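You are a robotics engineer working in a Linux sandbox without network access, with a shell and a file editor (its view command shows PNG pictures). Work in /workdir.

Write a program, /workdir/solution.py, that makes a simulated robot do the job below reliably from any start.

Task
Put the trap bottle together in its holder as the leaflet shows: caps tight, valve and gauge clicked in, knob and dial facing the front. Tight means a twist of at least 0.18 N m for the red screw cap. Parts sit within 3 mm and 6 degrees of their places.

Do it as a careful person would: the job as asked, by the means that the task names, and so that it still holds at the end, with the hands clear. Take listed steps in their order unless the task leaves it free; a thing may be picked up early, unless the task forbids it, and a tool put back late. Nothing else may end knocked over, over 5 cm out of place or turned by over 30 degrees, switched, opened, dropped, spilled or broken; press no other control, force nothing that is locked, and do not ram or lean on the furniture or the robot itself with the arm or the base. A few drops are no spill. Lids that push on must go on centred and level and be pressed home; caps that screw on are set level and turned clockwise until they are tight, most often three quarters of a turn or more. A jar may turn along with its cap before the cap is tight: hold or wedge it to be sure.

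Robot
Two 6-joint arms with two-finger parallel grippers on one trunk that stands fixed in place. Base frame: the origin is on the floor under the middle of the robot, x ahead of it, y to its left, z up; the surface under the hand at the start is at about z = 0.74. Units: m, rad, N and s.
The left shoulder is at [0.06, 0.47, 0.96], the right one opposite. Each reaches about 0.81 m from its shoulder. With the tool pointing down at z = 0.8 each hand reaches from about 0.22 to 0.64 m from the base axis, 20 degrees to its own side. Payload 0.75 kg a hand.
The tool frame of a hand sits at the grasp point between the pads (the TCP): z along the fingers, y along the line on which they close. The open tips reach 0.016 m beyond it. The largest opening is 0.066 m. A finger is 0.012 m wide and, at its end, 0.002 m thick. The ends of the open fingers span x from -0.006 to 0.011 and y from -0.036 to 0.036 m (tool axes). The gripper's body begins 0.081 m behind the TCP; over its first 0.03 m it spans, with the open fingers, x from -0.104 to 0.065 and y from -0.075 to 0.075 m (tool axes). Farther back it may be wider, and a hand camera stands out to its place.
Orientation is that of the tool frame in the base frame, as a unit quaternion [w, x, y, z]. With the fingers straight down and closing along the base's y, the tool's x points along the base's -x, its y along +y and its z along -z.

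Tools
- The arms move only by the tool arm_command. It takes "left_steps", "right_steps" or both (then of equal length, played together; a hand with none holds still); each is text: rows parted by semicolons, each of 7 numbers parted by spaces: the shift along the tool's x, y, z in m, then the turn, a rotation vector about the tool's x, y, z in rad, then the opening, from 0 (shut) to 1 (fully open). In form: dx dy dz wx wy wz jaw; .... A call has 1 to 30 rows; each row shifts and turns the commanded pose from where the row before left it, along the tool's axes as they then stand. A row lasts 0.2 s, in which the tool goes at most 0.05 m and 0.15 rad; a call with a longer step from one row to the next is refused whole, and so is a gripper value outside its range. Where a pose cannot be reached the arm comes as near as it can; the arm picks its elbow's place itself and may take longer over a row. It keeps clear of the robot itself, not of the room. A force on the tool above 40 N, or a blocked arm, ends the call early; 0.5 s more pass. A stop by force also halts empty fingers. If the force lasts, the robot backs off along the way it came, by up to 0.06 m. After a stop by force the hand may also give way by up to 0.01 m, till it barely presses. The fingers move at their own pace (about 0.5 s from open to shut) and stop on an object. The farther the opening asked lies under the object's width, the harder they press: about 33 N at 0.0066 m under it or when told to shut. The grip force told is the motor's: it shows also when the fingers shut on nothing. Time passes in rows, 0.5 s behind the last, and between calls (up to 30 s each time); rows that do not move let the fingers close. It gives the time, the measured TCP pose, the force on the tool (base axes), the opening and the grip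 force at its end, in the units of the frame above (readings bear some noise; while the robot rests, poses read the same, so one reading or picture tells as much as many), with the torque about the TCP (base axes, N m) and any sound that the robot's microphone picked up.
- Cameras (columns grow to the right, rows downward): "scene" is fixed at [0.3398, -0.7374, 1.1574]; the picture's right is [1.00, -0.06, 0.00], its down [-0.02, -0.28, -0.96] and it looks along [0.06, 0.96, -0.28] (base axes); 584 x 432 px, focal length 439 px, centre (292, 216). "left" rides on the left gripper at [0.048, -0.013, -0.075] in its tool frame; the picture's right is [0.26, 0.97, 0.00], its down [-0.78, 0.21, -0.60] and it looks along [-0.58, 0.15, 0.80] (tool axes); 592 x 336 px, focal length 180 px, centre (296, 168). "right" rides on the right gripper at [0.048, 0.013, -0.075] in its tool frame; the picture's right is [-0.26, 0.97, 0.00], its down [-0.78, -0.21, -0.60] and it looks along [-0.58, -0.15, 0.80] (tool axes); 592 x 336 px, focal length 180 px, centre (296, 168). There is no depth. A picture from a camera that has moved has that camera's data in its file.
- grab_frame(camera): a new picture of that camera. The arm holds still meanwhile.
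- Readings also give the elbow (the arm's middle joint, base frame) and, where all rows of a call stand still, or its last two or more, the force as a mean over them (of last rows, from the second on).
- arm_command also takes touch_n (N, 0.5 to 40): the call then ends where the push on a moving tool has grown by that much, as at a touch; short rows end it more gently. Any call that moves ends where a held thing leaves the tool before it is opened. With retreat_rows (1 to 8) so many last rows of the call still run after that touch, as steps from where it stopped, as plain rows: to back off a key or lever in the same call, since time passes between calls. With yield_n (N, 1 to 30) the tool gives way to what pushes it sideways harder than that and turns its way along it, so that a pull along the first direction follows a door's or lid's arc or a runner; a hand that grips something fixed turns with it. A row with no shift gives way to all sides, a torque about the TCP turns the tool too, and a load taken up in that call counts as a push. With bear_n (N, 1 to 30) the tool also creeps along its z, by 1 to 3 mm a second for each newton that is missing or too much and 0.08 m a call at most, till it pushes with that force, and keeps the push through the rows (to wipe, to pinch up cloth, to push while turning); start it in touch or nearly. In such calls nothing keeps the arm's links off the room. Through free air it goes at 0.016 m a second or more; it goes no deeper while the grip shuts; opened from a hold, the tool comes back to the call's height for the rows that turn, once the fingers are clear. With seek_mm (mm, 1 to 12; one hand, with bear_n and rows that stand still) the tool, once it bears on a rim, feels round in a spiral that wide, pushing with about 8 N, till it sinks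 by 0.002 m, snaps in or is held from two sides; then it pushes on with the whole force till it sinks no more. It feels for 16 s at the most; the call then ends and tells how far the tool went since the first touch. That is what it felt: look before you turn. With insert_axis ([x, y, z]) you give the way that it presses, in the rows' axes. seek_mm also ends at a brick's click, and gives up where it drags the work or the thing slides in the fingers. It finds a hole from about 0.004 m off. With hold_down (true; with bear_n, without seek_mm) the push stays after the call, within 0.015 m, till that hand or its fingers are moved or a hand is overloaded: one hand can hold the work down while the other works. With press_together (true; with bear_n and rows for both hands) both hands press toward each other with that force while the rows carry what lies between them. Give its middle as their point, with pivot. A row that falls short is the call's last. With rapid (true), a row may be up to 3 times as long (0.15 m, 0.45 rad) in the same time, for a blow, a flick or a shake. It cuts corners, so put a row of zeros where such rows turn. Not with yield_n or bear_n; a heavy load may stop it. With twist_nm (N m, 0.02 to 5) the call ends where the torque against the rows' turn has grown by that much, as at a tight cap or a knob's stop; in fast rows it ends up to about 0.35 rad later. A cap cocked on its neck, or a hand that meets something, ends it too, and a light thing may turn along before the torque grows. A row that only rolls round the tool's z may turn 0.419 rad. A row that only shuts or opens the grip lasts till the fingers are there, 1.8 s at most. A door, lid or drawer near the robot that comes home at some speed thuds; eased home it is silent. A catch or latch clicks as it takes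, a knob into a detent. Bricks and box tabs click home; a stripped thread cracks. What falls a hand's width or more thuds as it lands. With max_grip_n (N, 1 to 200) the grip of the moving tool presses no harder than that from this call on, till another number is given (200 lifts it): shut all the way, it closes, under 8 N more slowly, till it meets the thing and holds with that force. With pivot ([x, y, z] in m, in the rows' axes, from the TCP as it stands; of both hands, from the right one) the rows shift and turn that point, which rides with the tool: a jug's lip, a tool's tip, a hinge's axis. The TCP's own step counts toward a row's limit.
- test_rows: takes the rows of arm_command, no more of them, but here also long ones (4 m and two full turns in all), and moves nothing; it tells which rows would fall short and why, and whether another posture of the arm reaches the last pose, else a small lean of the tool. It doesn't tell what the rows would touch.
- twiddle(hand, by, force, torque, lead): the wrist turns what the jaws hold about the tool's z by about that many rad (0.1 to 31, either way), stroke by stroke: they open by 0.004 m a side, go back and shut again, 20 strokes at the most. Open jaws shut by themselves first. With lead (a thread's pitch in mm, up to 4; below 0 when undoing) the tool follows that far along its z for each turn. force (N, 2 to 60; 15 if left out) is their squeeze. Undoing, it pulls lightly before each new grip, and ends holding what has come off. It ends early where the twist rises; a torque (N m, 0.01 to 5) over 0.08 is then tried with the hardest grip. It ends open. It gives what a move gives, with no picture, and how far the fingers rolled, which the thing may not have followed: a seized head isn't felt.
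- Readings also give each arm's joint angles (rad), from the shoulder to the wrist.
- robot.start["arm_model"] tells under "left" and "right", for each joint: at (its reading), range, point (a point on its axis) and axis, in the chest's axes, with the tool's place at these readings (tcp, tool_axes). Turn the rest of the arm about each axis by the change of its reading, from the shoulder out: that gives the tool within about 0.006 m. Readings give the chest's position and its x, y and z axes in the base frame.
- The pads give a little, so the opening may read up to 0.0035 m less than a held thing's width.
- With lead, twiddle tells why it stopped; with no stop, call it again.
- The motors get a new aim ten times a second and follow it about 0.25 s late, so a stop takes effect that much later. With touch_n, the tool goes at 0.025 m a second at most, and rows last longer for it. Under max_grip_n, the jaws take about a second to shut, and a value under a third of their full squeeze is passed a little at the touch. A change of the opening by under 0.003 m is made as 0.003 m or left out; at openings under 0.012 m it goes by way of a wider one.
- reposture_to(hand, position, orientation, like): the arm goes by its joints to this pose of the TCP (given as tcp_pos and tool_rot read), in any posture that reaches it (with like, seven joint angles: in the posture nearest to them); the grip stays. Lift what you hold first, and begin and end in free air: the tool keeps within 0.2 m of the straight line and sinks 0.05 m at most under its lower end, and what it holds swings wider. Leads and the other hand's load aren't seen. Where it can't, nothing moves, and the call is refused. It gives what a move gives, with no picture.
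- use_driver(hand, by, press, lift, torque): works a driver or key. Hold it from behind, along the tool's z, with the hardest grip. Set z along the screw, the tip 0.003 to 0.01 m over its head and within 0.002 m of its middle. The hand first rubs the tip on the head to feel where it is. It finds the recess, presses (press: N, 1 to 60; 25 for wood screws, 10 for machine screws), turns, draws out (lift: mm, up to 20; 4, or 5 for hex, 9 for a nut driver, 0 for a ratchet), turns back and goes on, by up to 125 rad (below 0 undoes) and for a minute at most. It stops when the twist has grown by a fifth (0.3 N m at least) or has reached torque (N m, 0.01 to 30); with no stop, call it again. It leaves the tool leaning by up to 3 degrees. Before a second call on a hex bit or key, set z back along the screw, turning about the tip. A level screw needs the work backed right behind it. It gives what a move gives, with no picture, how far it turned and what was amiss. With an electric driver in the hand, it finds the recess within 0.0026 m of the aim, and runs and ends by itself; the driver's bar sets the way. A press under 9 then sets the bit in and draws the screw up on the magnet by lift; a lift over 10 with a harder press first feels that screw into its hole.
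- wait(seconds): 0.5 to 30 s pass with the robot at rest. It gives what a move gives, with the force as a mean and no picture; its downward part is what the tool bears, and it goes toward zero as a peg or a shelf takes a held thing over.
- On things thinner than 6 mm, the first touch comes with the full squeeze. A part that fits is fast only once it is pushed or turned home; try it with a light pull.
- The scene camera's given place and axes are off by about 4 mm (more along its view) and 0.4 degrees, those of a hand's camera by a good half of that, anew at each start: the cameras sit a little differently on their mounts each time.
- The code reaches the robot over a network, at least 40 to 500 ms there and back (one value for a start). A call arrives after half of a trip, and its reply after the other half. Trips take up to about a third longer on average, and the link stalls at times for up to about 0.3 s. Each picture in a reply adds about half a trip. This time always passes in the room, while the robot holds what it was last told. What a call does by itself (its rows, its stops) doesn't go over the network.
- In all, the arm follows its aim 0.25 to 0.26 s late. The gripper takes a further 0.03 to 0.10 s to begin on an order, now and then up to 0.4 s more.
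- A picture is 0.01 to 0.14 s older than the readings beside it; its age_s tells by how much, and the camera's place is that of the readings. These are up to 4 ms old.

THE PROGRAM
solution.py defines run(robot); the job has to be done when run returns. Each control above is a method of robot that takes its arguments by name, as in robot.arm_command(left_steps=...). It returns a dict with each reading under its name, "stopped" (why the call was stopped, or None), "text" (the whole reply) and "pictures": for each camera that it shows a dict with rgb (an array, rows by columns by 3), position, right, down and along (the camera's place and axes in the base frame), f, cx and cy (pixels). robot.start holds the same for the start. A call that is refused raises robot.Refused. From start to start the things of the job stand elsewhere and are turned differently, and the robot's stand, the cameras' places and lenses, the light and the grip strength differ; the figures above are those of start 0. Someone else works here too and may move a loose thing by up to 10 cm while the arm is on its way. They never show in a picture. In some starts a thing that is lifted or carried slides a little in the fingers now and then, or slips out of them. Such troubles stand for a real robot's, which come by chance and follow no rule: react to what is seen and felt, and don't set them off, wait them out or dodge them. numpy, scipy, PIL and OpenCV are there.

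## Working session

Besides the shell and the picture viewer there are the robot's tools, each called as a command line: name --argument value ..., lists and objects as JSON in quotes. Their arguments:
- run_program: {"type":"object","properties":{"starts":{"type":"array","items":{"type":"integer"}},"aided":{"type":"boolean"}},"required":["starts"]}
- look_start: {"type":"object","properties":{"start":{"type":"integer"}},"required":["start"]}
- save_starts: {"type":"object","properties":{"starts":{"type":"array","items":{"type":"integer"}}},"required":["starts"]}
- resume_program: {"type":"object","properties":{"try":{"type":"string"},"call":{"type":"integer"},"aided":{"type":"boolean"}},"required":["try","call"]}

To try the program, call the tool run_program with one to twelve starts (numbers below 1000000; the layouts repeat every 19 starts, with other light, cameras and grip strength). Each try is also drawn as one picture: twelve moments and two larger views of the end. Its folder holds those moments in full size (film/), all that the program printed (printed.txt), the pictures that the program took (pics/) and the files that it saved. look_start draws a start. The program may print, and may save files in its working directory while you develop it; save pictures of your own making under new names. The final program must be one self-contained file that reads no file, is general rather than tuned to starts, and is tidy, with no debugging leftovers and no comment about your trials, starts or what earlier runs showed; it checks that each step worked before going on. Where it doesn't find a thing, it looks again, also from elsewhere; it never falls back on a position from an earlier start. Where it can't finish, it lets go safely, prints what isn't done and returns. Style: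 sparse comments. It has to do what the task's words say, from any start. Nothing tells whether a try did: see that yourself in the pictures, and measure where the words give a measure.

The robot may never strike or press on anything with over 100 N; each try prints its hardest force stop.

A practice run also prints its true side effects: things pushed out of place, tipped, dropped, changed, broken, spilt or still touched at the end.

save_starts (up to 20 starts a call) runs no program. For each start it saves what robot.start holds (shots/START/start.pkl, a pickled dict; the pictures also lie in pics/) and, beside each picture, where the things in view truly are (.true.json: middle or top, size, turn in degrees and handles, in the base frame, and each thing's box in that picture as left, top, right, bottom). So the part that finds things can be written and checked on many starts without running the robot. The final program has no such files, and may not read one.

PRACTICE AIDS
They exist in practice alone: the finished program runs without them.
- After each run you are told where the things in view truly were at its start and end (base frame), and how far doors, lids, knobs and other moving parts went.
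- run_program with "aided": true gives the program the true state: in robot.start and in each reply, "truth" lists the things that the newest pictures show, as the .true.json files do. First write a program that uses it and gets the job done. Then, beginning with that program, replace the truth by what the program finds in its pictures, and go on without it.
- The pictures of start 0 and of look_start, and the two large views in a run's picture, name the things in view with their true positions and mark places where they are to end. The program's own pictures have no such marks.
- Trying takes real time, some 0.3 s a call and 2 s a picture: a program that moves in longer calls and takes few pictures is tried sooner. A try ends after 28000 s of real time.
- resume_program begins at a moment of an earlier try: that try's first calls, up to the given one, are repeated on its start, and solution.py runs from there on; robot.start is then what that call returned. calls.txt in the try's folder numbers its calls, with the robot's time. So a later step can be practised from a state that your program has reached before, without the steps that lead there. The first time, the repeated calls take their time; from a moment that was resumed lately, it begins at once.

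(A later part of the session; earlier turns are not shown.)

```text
    ~~~~~~~~~~^^^^^^^^^^^^^^^^^^^^^^^^^^^
  File "/workdir/dev/trap.py", line 1421, in reach
    self.confirm(arm, part)
    ~~~~~~~~~~~~^^^^^^^^^^^
  File "/workdir/dev/harness.py", line 78, in g
    open('%s_%d.pkl'%(name,s.robot.n),'wb').write(dumps((s,list(VIEWS),part)))
                                                  ~~~~~^^^^^^^^^^^^^^^^^^^^^^
  File "/workdir/dev/harness.py", line 14, in dumps
    def dumps(o): b=io.BytesIO(); P(b).dump(o); return b.getvalue()
                                  ~~~~~~~~~^^^
AttributeError: Can't get local object 'arm_drop.<locals>.travel'

During handling of the above exception, another exception occurred:

Traceback (most recent call last):
  File "solution.py", line 3, in run
    def run(robot): dropping(robot)
                    ~~~~~~~~^^^^^^^
  File "/workdir/dev/harness.py", line 140, in dropping
    full(robot,before=before)
    ~~~~^^^^^^^^^^^^^^^^^^^^^
  File "/workdir/dev/harness.py", line 115, in full
    open('fail_%d.pkl'%job.robot.n,'wb').write(dumps((job,list(VIEWS),[p])))
                                               ~~~~~^^^^^^^^^^^^^^^^^^^^^^^
  File "/workdir/dev/harness.py", line 14, in dumps
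    def dumps(o): b=io.BytesIO(); P(b).dump(o); return b.getvalue()
                                  ~~~~~~~~~^^^
AttributeError: Can't get local object 'arm_drop.<locals>.travel'

start 86: the program crashed; ended at 258 s after 220 calls; force stops 0; side effects: none; picture: runs/029_start86/film.png
truly, at the start (base frame, m): three-neck bottle middle [0.461, -0.201, 0.81], turned 83.0 degrees; long dip tube middle [0.504, 0.153, 0.833], turned -107.0 degrees; short outlet tube middle [0.489, 0.103, 0.876], turned -107.0 degrees; red screw cap middle [0.347, 0.169, 0.749], turned -111.0 degrees; red screw cap middle [0.35, -0.018, 0.749], turned -177.0 degrees; vent valve middle [0.306, -0.135, 0.782], turned -72.0 degrees; vacuum gauge middle [0.334, -0.194, 0.789], turned -72.0 degrees; tube stand middle [0.496, 0.128, 0.806], turned -107.0 degrees; fitting block middle [0.325, -0.166, 0.753], turned -72.0 degrees; orange plug middle [0.451, -0.429, 0.746], turned 90.0 degrees; orange lead middle [0.359, -0.452, 0.743]; orange plug middle [0.451, -0.476, 0.746], turned 90.0 degrees; orange plug middle [0.451, -0.524, 0.746], turned 90.0 degrees; leaflet middle [0.706, -0.028, 0.873], turned -103.0 degrees; orange lead middle [0.359, -0.547, 0.743]; orange plug middle [0.451, -0.571, 0.746], turned 90.0 degrees
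truly, at the end (base frame, m): three-neck bottle middle [0.47, -0.06, 0.816], turned -90.0 degrees; long dip tube middle [0.504, 0.153, 0.833], turned -107.0 degrees; short outlet tube middle [0.489, 0.103, 0.876], turned -107.0 degrees; red screw cap middle [0.347, 0.169, 0.749], turned -111.0 degrees; red screw cap middle [0.35, -0.018, 0.749], turned -177.0 degrees; vent valve middle [0.306, -0.135, 0.782], turned -72.0 degrees; tube stand middle [0.496, 0.128, 0.806], turned -107.0 degrees; orange lead middle [0.359, -0.547, 0.743]; orange lead middle [0.359, -0.642, 0.743]; orange lead middle [0.359, -0.452, 0.743]; orange plug middle [0.451, -0.571, 0.746], turned 90.0 degrees; orange plug middle [0.451, -0.524, 0.746], turned 90.0 degrees; leaflet middle [0.706, -0.028, 0.873], turned -103.0 degrees; orange plug middle [0.451, -0.619, 0.746], turned 90.0 degrees; orange plug middle [0.451, -0.476, 0.746], turned 90.0 degrees; orange plug middle [0.451, -0.666, 0.746], turned 90.0 degrees
156 188s TROUBLE the bottle does not go in
done bottle 178
220 258s GAVE UP long tube AttributeError("Can't get local object 'arm_drop.<locals>.travel'")
Traceback (most recent call last):
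  File "/workdir/dev/harness.py", line 112, in full
    try: job.install(p); note('DONE',p.name); say('done',p.name,job.robot.n-n)
         ~~~~~~~~~~~^^^
  File "/workdir/dev/trap.py", line 1655, in install
    self.step(part)
    ~~~~~~~~~^^^^^^
  File "/workdir/dev/trap.py", line 1643, in step
    self.fetch(part)
    ~~~~~~~~~~^^^^^^
  File "/workdir/dev/trap.py", line 1446, in fetch
    arm = self.take(self.decide(part), part)
  File "/workdir/dev/trap.py", line 1436, in take
    self.reach(arm, part, part.grip.pose)
    ~~~~~~~~~~^^^^^^^^^^^^^^^^^^^^^^^^^^^
  File "/workdir/dev/trap.py", line 1421, in reach
    self.confirm(arm, part)
    ~~~~~~~~~~~~^^^^^^^^^^^
  File "/workdir/dev/harness.py", line 78, in g
    open('%s_%d.pkl'%(name,s.robot.n),'wb').write(dumps((s,list(VIEWS),part)))
                                                  ~~~~~^^^^^^^^^^^^^^^^^^^^^^
  File "/workdir/dev/harness.py", line 14, in dumps
    def dumps(o): b=io.BytesIO(); P(b).dump(o); return b.getvalue()
                                  ~~~~~~~~~^^^
AttributeError: Can't get local object 'arm_drop.<locals>.travel'

During handling of the above exception, another exception occurred:

Traceback (most recent call last):
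  File "solution.py", line 3, in run
    def run(robot): dropping(robot)
                    ~~~~~~~~^^^^^^^
  File "/workdir/dev/harness.py", line 140, in dropping
    full(robot,before=before)
    ~~~~^^^^^^^^^^^^^^^^^^^^^
  File "/workdir/dev/harness.py", line 115, in full
    open('fail_%d.pkl'%job.robot.n,'wb').write(dumps((job,list(VIEWS),[p])))
                                               ~~~~~^^^^^^^^^^^^^^^^^^^^^^^
  File "/workdir/dev/harness.py", line 14, in dumps
    def dumps(o): b=io.BytesIO(); P(b).dump(o); return b.getvalue()
                                  ~~~~~~~~~^^^
AttributeError: Can't get local object 'arm_drop.<locals>.travel'

start 87: the program crashed; ended at 152 s after 80 calls; force stops 0; side effects: none; picture: runs/029_start87/film.png
truly, at the start (base frame, m): three-neck bottle middle [0.491, -0.18, 0.81], turned 160.0 degrees; long dip tube middle [0.556, 0.267, 0.833], turned -98.0 degrees; short outlet tube middle [0.548, 0.216, 0.876], turned -98.0 degrees; red screw cap middle [0.305, 0.235, 0.749], turned -95.0 degrees; red screw cap middle [0.396, 0.104, 0.749], turned -179.0 degrees; vent valve middle [0.338, -0.054, 0.782], turned -89.0 degrees; vacuum gauge middle [0.347, -0.119, 0.789], turned -89.0 degrees; fitting block middle [0.347, -0.089, 0.753], turned -89.0 degrees; yellow vial middle [0.46, 0.765, 0.774], turned -90.0 degrees; blue vial middle [0.512, 0.765, 0.774], turned -90.0 degrees; orange lead middle [0.359, -0.352, 0.743]; orange plug middle [0.451, -0.329, 0.746], turned 90.0 degrees; red vial middle [0.564, 0.765, 0.774], turned -90.0 degrees; tap block middle [0.538, 0.7, 0.749], turned -90.0 degrees; vial block middle [0.538, 0.765, 0.749], turned -90.0 degrees; orange plug middle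 [0.451, -0.376, 0.746], turned 90.0 degrees
truly, at the end (base frame, m): three-neck bottle middle [0.47, 0.04, 0.816], turned -89.0 degrees; long dip tube middle [0.556, 0.267, 0.833], turned -98.0 degrees; short outlet tube middle [0.548, 0.216, 0.876], turned -98.0 degrees; red screw cap middle [0.305, 0.235, 0.749], turned -95.0 degrees; red screw cap middle [0.396, 0.104, 0.749], turned -179.0 degrees; vent valve middle [0.338, -0.054, 0.782], turned -89.0 degrees; vacuum gauge middle [0.347, -0.119, 0.789], turned -89.0 degrees; tube stand middle [0.552, 0.241, 0.806], turned -98.0 degrees; orange lead middle [0.359, -0.542, 0.743]; orange lead middle [0.359, -0.447, 0.743]; orange plug middle [0.451, -0.566, 0.746], turned 90.0 degrees; orange plug middle [0.451, -0.519, 0.746], turned 90.0 degrees; orange plug middle [0.451, -0.471, 0.746], turned 90.0 degrees; orange plug middle [0.451, -0.424, 0.746], turned 90.0 degrees; orange lead middle [0.359, -0.352, 0.743]; orange plug middle [0.451, -0.376, 0.746], turned 90.0 degrees
done bottle 38
80 152s GAVE UP long tube AttributeError("Can't get local object 'arm_drop.<locals>.travel'")
Traceback (most recent call last):
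  File "/workdir/dev/harness.py", line 112, in full
    try: job.install(p); note('DONE',p.name); say('done',p.name,job.robot.n-n)
         ~~~~~~~~~~~^^^
  File "/workdir/dev/trap.py", line 1655, in install
    self.step(part)
    ~~~~~~~~~^^^^^^
  File "/workdir/dev/trap.py", line 1643, in step
    self.fetch(part)
    ~~~~~~~~~~^^^^^^
  File "/workdir/dev/trap.py", line 1446, in fetch
    arm = self.take(self.decide(part), part)
  File "/workdir/dev/trap.py", line 1436, in take
    self.reach(arm, part, part.grip.pose)
    ~~~~~~~~~~^^^^^^^^^^^^^^^^^^^^^^^^^^^
  File "/workdir/dev/trap.py", line 1421, in reach
    self.confirm(arm, part)
    ~~~~~~~~~~~~^^^^^^^^^^^
  File "/workdir/dev/harness.py", line 78, in g
    open('%s_%d.pkl'%(name,s.robot.n),'wb').write(dumps((s,list(VIEWS),part)))
                                                  ~~~~~^^^^^^^^^^^^^^^^^^^^^^
  File "/workdir/dev/harness.py", line 14, in dumps
    def dumps(o): b=io.BytesIO(); P(b).dump(o); return b.getvalue()
                                  ~~~~~~~~~^^^
AttributeError: Can't get local object 'arm_drop.<locals>.travel'

During handling of the above exception, another exception occurred:

Traceback (most recent call last):
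  File "solution.py", line 3, in run
    def run(robot): dropping(robot)
                    ~~~~~~~~^^^^^^^
  File "/workdir/dev/harness.py", line 140, in dropping
    full(robot,before=before)
    ~~~~^^^^^^^^^^^^^^^^^^^^^
  File "/workdir/dev/harness.py", line 115, in full
    open('fail_%d.pkl'%job.robot.n,'wb').write(dumps((job,list(VIEWS),[p])))
                                               ~~~~~^^^^^^^^^^^^^^^^^^^^^^^
  File "/workdir/dev/harness.py", line 14, in dumps
    def dumps(o): b=io.BytesIO(); P(b).dump(o); return b.getvalue()
                                  ~~~~~~~~~^^^
AttributeError: Can't get local object 'arm_drop.<locals>.travel'

start 90: the program crashed; ended at 141 s after 76 calls; force stops 0; side effects: none; picture: runs/029_start90/film.png
truly, at the start (base frame, m): three-neck bottle middle [0.51, -0.131, 0.81], turned -84.0 degrees; long dip tube middle [0.477, 0.282, 0.833], turned -101.0 degrees; short outlet tube middle [0.467, 0.231, 0.876], turned -101.0 degrees; red screw cap middle [0.348, 0.222, 0.749], turned -65.0 degrees; red screw cap middle [0.319, 0.118, 0.749], turned -84.0 degrees; vent valve middle [0.321, -0.124, 0.782], turned -71.0 degrees; vacuum gauge middle [0.35, -0.183, 0.789], turned -71.0 degrees; fitting block middle [0.34, -0.155, 0.753], turned -71.0 degrees; tube stand middle [0.472, 0.256, 0.806], turned -101.0 degrees; orange lead middle [0.359, -0.352, 0.743]; orange lead middle [0.359, -0.447, 0.743]; leaflet middle [0.719, 0.047, 0.873], turned -86.0 degrees
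truly, at the end (base frame, m): three-neck bottle middle [0.467, 0.04, 0.816], turned -90.0 degrees; long dip tube middle [0.477, 0.282, 0.833], turned -101.0 degrees; short outlet tube middle [0.467, 0.231, 0.876], turned -101.0 degrees; red screw cap middle [0.348, 0.222, 0.749], turned -65.0 degrees; red screw cap middle [0.319, 0.118, 0.749], turned -84.0 degrees; vent valve middle [0.321, -0.124, 0.782], turned -71.0 degrees; vacuum gauge middle [0.35, -0.183, 0.789], turned -71.0 degrees; tube stand middle [0.472, 0.256, 0.806], turned -101.0 degrees; orange lead middle [0.359, -0.542, 0.743]; orange lead middle [0.359, -0.447, 0.743]; orange plug middle [0.451, -0.566, 0.746], turned 90.0 degrees; orange plug middle [0.451, -0.519, 0.746], turned 90.0 degrees; orange plug middle [0.451, -0.471, 0.746], turned 90.0 degrees; orange plug middle [0.451, -0.424, 0.746], turned 90.0 degrees; orange lead middle [0.359, -0.352, 0.743]; orange plug middle [0.451, -0.376, 0.746], turned 90.0 degrees
done bottle 33
76 141s GAVE UP long tube AttributeError("Can't get local object 'arm_drop.<locals>.travel'")
Traceback (most recent call last):
  File "/workdir/dev/harness.py", line 112, in full
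    try: job.install(p); note('DONE',p.name); say('done',p.name,job.robot.n-n)
         ~~~~~~~~~~~^^^
  File "/workdir/dev/trap.py", line 1655, in install
    self.step(part)
    ~~~~~~~~~^^^^^^
  File "/workdir/dev/trap.py", line 1643, in step
    self.fetch(part)
    ~~~~~~~~~~^^^^^^
  File "/workdir/dev/trap.py", line 1446, in fetch
    arm = self.take(self.decide(part), part)
  File "/workdir/dev/trap.py", line 1436, in take
    self.reach(arm, part, part.grip.pose)
    ~~~~~~~~~~^^^^^^^^^^^^^^^^^^^^^^^^^^^
  File "/workdir/dev/trap.py", line 1421, in reach
    self.confirm(arm, part)
    ~~~~~~~~~~~~^^^^^^^^^^^
  File "/workdir/dev/harness.py", line 78, in g
    open('%s_%d.pkl'%(name,s.robot.n),'wb').write(dumps((s,list(VIEWS),part)))
                                                  ~~~~~^^^^^^^^^^^^^^^^^^^^^^
  File "/workdir/dev/harness.py", line 14, in dumps
    def dumps(o): b=io.BytesIO(); P(b).dump(o); return b.getvalue()
                                  ~~~~~~~~~^^^
AttributeError: Can't get local object 'arm_drop.<locals>.travel'

During handling of the above exception, another exception occurred:

Traceback (most recent call last):
  File "solution.py", line 3, in run
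    def run(robot): dropping(robot)
                    ~~~~~~~~^^^^^^^
  File "/workdir/dev/harness.py", line 140, in dropping
    full(robot,before=before)
    ~~~~^^^^^^^^^^^^^^^^^^^^^
  File "/workdir/dev/harness.py", line 115, in full
    open('fail_%d.pkl'%job.robot.n,'wb').write(dumps((job,list(VIEWS),[p])))
                                               ~~~~~^^^^^^^^^^^^^^^^^^^^^^^
  File "/workdir/dev/harness.py", line 14, in dumps
    def dumps(o): b=io.BytesIO(); P(b).dump(o); return b.getvalue()
                                  ~~~~~~~~~^^^
AttributeError: Can't get local object 'arm_drop.<locals>.travel'

start 94: the program crashed; ended at 218 s after 166 calls; force stops 0; side effects: none; picture: runs/029_start94/film.png
truly, at the start (base frame, m): three-neck bottle middle [0.53, -0.148, 0.81], turned 169.0 degrees; long dip tube middle [0.584, 0.271, 0.833], turned -122.0 degrees; short outlet tube middle [0.557, 0.227, 0.876], turned -122.0 degrees; red screw cap middle [0.471, 0.241, 0.749], turned 23.0 degrees; red screw cap middle [0.335, -0.006, 0.749], turned 21.0 degrees; vent valve middle [0.324, -0.09, 0.782], turned -111.0 degrees; vacuum gauge middle [0.308, -0.153, 0.789], turned -111.0 degrees; yellow vial middle [0.46, 0.765, 0.774], turned -90.0 degrees; blue vial middle [0.512, 0.765, 0.774], turned -90.0 degrees; fitting block middle [0.319, -0.125, 0.753], turned -111.0 degrees; tap block middle [0.538, 0.7, 0.749], turned -90.0 degrees; red vial middle [0.564, 0.765, 0.774], turned -90.0 degrees; vial block middle [0.538, 0.765, 0.749], turned -90.0 degrees; cartridge block middle [0.538, 0.635, 0.749], turned -90.0 degrees; orange lead middle [0.359, -0.352, 0.743]; green vial middle [0.616, 0.765, 0.774], turned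 -90.0 degrees
truly, at the end (base frame, m): three-neck bottle middle [0.47, 0.04, 0.816], turned -90.0 degrees; long dip tube middle [0.584, 0.271, 0.833], turned -122.0 degrees; short outlet tube middle [0.557, 0.227, 0.876], turned -122.0 degrees; red screw cap middle [0.471, 0.241, 0.749], turned 23.0 degrees; red screw cap middle [0.335, -0.006, 0.749], turned 21.0 degrees; vent valve middle [0.324, -0.09, 0.782], turned -111.0 degrees; vacuum gauge middle [0.308, -0.153, 0.789], turned -111.0 degrees; tube stand middle [0.57, 0.249, 0.806], turned -122.0 degrees; orange lead middle [0.359, -0.542, 0.743]; orange lead middle [0.359, -0.447, 0.743]; orange plug middle [0.451, -0.566, 0.746], turned 90.0 degrees; orange plug middle [0.451, -0.519, 0.746], turned 90.0 degrees; orange plug middle [0.451, -0.471, 0.746], turned 90.0 degrees; orange plug middle [0.451, -0.424, 0.746], turned 90.0 degrees; orange lead middle [0.359, -0.352, 0.743]; orange plug middle [0.451, -0.376, 0.746], turned 90.0 degrees
138 178s TROUBLE the bottle does not go in
done bottle 124
166 218s GAVE UP long tube AttributeError("Can't get local object 'arm_drop.<locals>.travel'")
Traceback (most recent call last):
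  File "/workdir/dev/harness.py", line 112, in full
    try: job.install(p); note('DONE',p.name); say('done',p.name,job.robot.n-n)
         ~~~~~~~~~~~^^^
  File "/workdir/dev/trap.py", line 1655, in install
    self.step(part)
    ~~~~~~~~~^^^^^^
  File "/workdir/dev/trap.py", line 1643, in step
    self.fetch(part)
    ~~~~~~~~~~^^^^^^
  File "/workdir/dev/trap.py", line 1446, in fetch
    arm = self.take(self.decide(part), part)
  File "/workdir/dev/trap.py", line 1436, in take
    self.reach(arm, part, part.grip.pose)
    ~~~~~~~~~~^^^^^^^^^^^^^^^^^^^^^^^^^^^
  File "/workdir/dev/trap.py", line 1421, in reach
    self.confirm(arm, part)
    ~~~~~~~~~~~~^^^^^^^^^^^
  File "/workdir/dev/harness.py", line 78, in g
    open('%s_%d.pkl'%(name,s.robot.n),'wb').write(dumps((s,list(VIEWS),part)))
                                                  ~~~~~^^^^^^^^^^^^^^^^^^^^^^
  File "/workdir/dev/harness.py", line 14, in dumps
    def dumps(o): b=io.BytesIO(); P(b).dump(o); return b.getvalue()
                                  ~~~~~~~~~^^^
AttributeError: Can't get local object 'arm_drop.<locals>.travel'

During handling of the above exception, another exception occurred:

Traceback (most recent call last):
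  File "solution.py", line 3, in run
    def run(robot): dropping(robot)
                    ~~~~~~~~^^^^^^^
  File "/workdir/dev/harness.py", line 140, in dropping
    full(robot,before=before)
    ~~~~^^^^^^^^^^^^^^^^^^^^^
  File "/workdir/dev/harness.py", line 115, in full
    open('fail_%d.pkl'%job.robot.n,'wb').write(dumps((job,list(VIEWS),[p])))
                                               ~~~~~^^^^^^^^^^^^^^^^^^^^^^^
  File "/workdir/dev/harness.py", line 14, in dumps
    def dumps(o): b=io.BytesIO(); P(b).dump(o); return b.getvalue()
                                  ~~~~~~~~~^^^
AttributeError: Can't get local object 'arm_drop.<locals>.travel'
```

```bash
cd /workdir; ls; ls dev src; wc -l src/*; cat dev/harness.py; cat solution.py
```

```text
dev
pics
runs
shots
solution.py
src
src_v27
start0
v
dev:
G.pkl
G2.pkl
__pycache__
base.py
build.py
design.py
dims.py
dry.py
ex2.py
expl.py
fitk.py
fitk2.py
geo.py
geofit.py
geofit2.py
h0.py
harness.py
hull.py
kin.py
mont.py
p1.py
p2.py
p3.py
p4.py
p5.py
p6.py
p7.py
plot.py
pr.py
refit.py
see.py
sfm.py
sfm2.py
show.py
stats.py
sub.py
t1.py
t10.py
t11.py
t12.py
t13.py
t15.py
t16.py
t2.py
t20.py
t21.py
t22.py
t23.py
t3.py
t4.py
t5.py
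t6.py
t7.py
t8.py
t9.py
trap.py
zoom.py

src:
a_kin.py
b_arm.py
c_shapes.py
d_sight.py
e_plan.py
f_job.py
  122 src/a_kin.py
  159 src/b_arm.py
  229 src/c_shapes.py
  348 src/d_sight.py
  204 src/e_plan.py
  638 src/f_job.py
 1700 total
import sys,os,pickle,time,io,traceback; sys.path.insert(0,'/workdir/dev')
import numpy as np, cv2, trap
from trap import *
np.set_printoptions(precision=1,suppress=True,linewidth=200)
BODIES={k:v for k,v in vars(trap).items() if isinstance(v,Body)}
class P(pickle.Pickler):
    def persistent_id(s,o):
        if isinstance(o,Proxy) or type(o).__name__ in('Robot','R'): return 'robot'
        if isinstance(o,Body):
            for k,v in BODIES.items():
                if v is o: return k
class U(pickle.Unpickler):
    def persistent_load(s,k): return s.robot if k=='robot' else BODIES[k]
def dumps(o): b=io.BytesIO(); P(b).dump(o); return b.getvalue()
def loads(b,robot=None): u=U(io.BytesIO(b)); u.robot=robot; return u.load()
def load(path,robot=None): return loads(open(path,'rb').read(),robot)
class Proxy:
    def __init__(s,r): s.r=r; s.n=0; s.start=r.start; s.Refused=r.Refused; s.truth=None; s.clock=0; s.t0=time.time()
    def __getattr__(s,k):
        f=getattr(s.r,k)
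        def call(**a):
            s.n+=1; x=f(**a); s.clock=x.get('clock',s.clock)
            if x.get('truth'): s.truth=x['truth']
            extra=[l for l in x.get('text','').split('\n') if l.startswith('heard')]
            if extra or x.get('stopped'): print('      [%d %.0fs]'%(s.n,s.clock),x.get('stopped') or '',*extra)
            return x
        return call
_vi=View.__init__
def vinit(s,arm,picture,arms): _vi(s,arm,picture,arms); s.picture=picture; s.truth=getattr(arm.robot,'truth',None); s.n=getattr(arm.robot,'n',0)
View.__init__=vinit
View.__getstate__=lambda s:{k:v for k,v in s.__dict__.items() if k not in('light','image','grain','masks')}
def revive(v):
    d=dict(v.__dict__); q=v.arm.q; _vi(v,v.arm,v.picture,list(v.hands)); v.arm.q=q; v.__dict__.update(d); return v
NAMES={'stand':'tube stand','block':'fitting','cap':'screw cap','bottle':'three','long':'long dip','short':'short out','valve':'vent valve','gauge':'vacuum gauge'}
def true_of(thing,T):
    key=[v for k,v in NAMES.items() if k in thing.name]
    c=[t for t in T or [] if key and key[0] in t['name']]
    if not c: return None
    if thing.local is None or any(getattr(x,'local',1) is None for x in thing.lineage()[:-1]): return c[0]
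    return min(c,key=lambda t:norm(np.array(t['centre'])-thing.pose[:3,3]))
def middle(thing):
    return apply(thing.pose,thing.body.middle)
def versus(thing,T):
    t=true_of(thing,T)
    if t is None: return '%s: -'%thing.name
    if thing.local is None: return '%s true %s'%(thing.name,t['centre'])
    return '%s: d%s yaw %.0f/%.0f tilt %.1f/%s'%(thing.name,(middle(thing)-t['centre'])*1e3,np.degrees(wrap(yaw_of(thing.pose)+PI/2)),t.get('yaw',0),np.degrees(lean_of(thing.pose)),t.get('tilt'))
def overlay(v,things,scale=1,crop=None,others=None):
    im=cv2.resize(v.picture['rgb'],None,fx=scale,fy=scale,interpolation=cv2.INTER_CUBIC)
    for t in things:
        _,px,n,l,g=v.outline(t,others or things)
        for p,gl in zip(px*scale,g):
            x,y=int(p[0]),int(p[1]); r=max(scale//3,1); im[y:y+r,x:x+r]=(255,0,255) if gl else (0,255,0)
    if crop is not None:
        c=v.project(np.array(crop[0])); h=crop[1]*scale; im=cv2.getRectSubPix(im,(2*h,2*h),(float(np.clip(c[0],0,592))*scale,float(np.clip(c[1],0,336))*scale))
    return im
JOB=[None]; VIEWS=[]; COUNT=[0]
def note(*a):
    r=JOB[0].robot; print('   %d %.0fs'%(r.n,r.clock),*a,flush=True)
    if a[0] in ('TROUBLE','GAVE UP','MISSED','SUMMARY') and 'let fall' not in str(a[1]): say('%d %.0fs'%(r.n,r.clock),*a)
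OUT=[sys.stdout]
def say(*a): OUT[0].write(' '.join(map(str,a))[:170]+'\n'); OUT[0].flush()
def stage(job,name):
    r=job.robot; open('stage_%d.pkl'%r.n,'wb').write(dumps(job)); print('== stage %d after %s, clock %.0f, real %.0f'%(r.n,name,r.clock,time.time()-r.t0),flush=True)
trap.note=note; trap.stage=stage
_look=Job.look
def look(s,arm):
    v=_look(s,arm); VIEWS.append(v); v.before=dumps(([t.local for t in s.space.things],)); return v
Job.look=look
def logged(name):
    f=getattr(Job,name)
    def g(s,*a,**k):
        VIEWS.clear()
        try: return f(s,*a,**k)
        finally:
            if VIEWS:
                part=[x for x in a if isinstance(x,Thing)]
                open('%s_%d.pkl'%(name,s.robot.n),'wb').write(dumps((s,list(VIEWS),part)))
                T=[t for v in VIEWS for t in v.truth or []]
                if T:
                    things=s.space.things[1:] if not part else [t for t in part if t is not s.holder]
                    print('         truth',' | '.join(versus(t,T) for t in things))
            VIEWS.clear()
    setattr(Job,name,g)
for n in ('survey','confirm','measure','search','inspect'):
    if hasattr(Job,n): logged(n)
def rebuilt(old,r):
    """a fresh Job (present specs) with the old one's state"""
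    class R: start=pickle.load(open('/workdir/shots/0/start.pkl','rb'))
    job=Job(R()); job.robot=r; m=dict(zip(old.arms+old.space.things,job.arms+job.space.things))
    for a in old.arms: m[a].__dict__.update(a.__dict__)
    for t in old.space.things:
        m[t].local=t.local; m[t].parent=m.get(t.parent)
        for k in ('done','clicked','lost','grip','place'):
            if k in t.__dict__: setattr(m[t],k,t.__dict__[k])
    job.space.room=room_around(job.holder.pose); job.space.middle=job.holder.pose[:2,3]; return job
def start(robot,resume=None):
    OUT[0]=sys.stdout; sys.stdout=open('log.txt','w')
    r=Proxy(robot)
    if resume:
        old=load(resume,r); r.n=int(resume.split('_')[-1][:-4]); job=rebuilt(old,r)
    else: job=Job(r)
    JOB[0]=job; return job

def full(robot,resume=None,before=None):
    job=start(robot,resume)
    if not resume: job.survey(); stage(job,'survey')
    for p in job.parts:
        if p.done: continue
        if before: before(job,p)
        n=job.robot.n
        try: job.install(p); note('DONE',p.name); say('done',p.name,job.robot.n-n)
        except Exception as e:
            traceback.print_exc(file=sys.stdout); note('GAVE UP',p.name,repr(e))
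            open('fail_%d.pkl'%job.robot.n,'wb').write(dumps((job,list(VIEWS),[p])))
            if p.parent in job.arms or p is job.bottle or not before or p.name=='valve': break
            p.local=None; p.parent=None; p.lost=False
            for q in job.parts:
                if q.guide is p: q.guide=None
    job.leave()
    VIEWS.clear()
    for a in job.arms: job.look(a)
def arm_drop(job,frac):
    """the next loaded travel lets its load fall on the way"""
    def travel(arm,goal,speed=0.2):
        if not job.space.load(arm): return Space.travel(job.space,arm,goal,speed)
        del job.space.travel
        def track(path,speed):
            del arm.track; path=np.vstack([arm.q,path]); tips=forward(path)[:,:3,3]; s=np.r_[0,np.cumsum(norm(np.diff(tips,axis=0),axis=1))]
            k=max(int(np.searchsorted(s,frac*s[-1])),1); arm.track(path[1:k+1],speed)
            arm.grip(arm.gap+0.012); arm.grip(0); raise Failed('let fall')
        arm.track=track
        return Space.travel(job.space,arm,goal,speed)
    job.space.travel=travel
def dropping(robot,names=None,lo=0.05,hi=0.9):
    def before(job,p):
        job.space.__dict__.pop('travel',None)
        if p is not job.bottle and (names is None or any(n in p.name for n in names)):
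            arm_drop(job,np.random.default_rng(int(abs(job.arms[0].errors[0])*1e8)+job.robot.n).uniform(lo,hi))
    full(robot,before=before)
import sys; sys.path.insert(0,'/workdir/dev')
from harness import *
def run(robot): dropping(robot)
```

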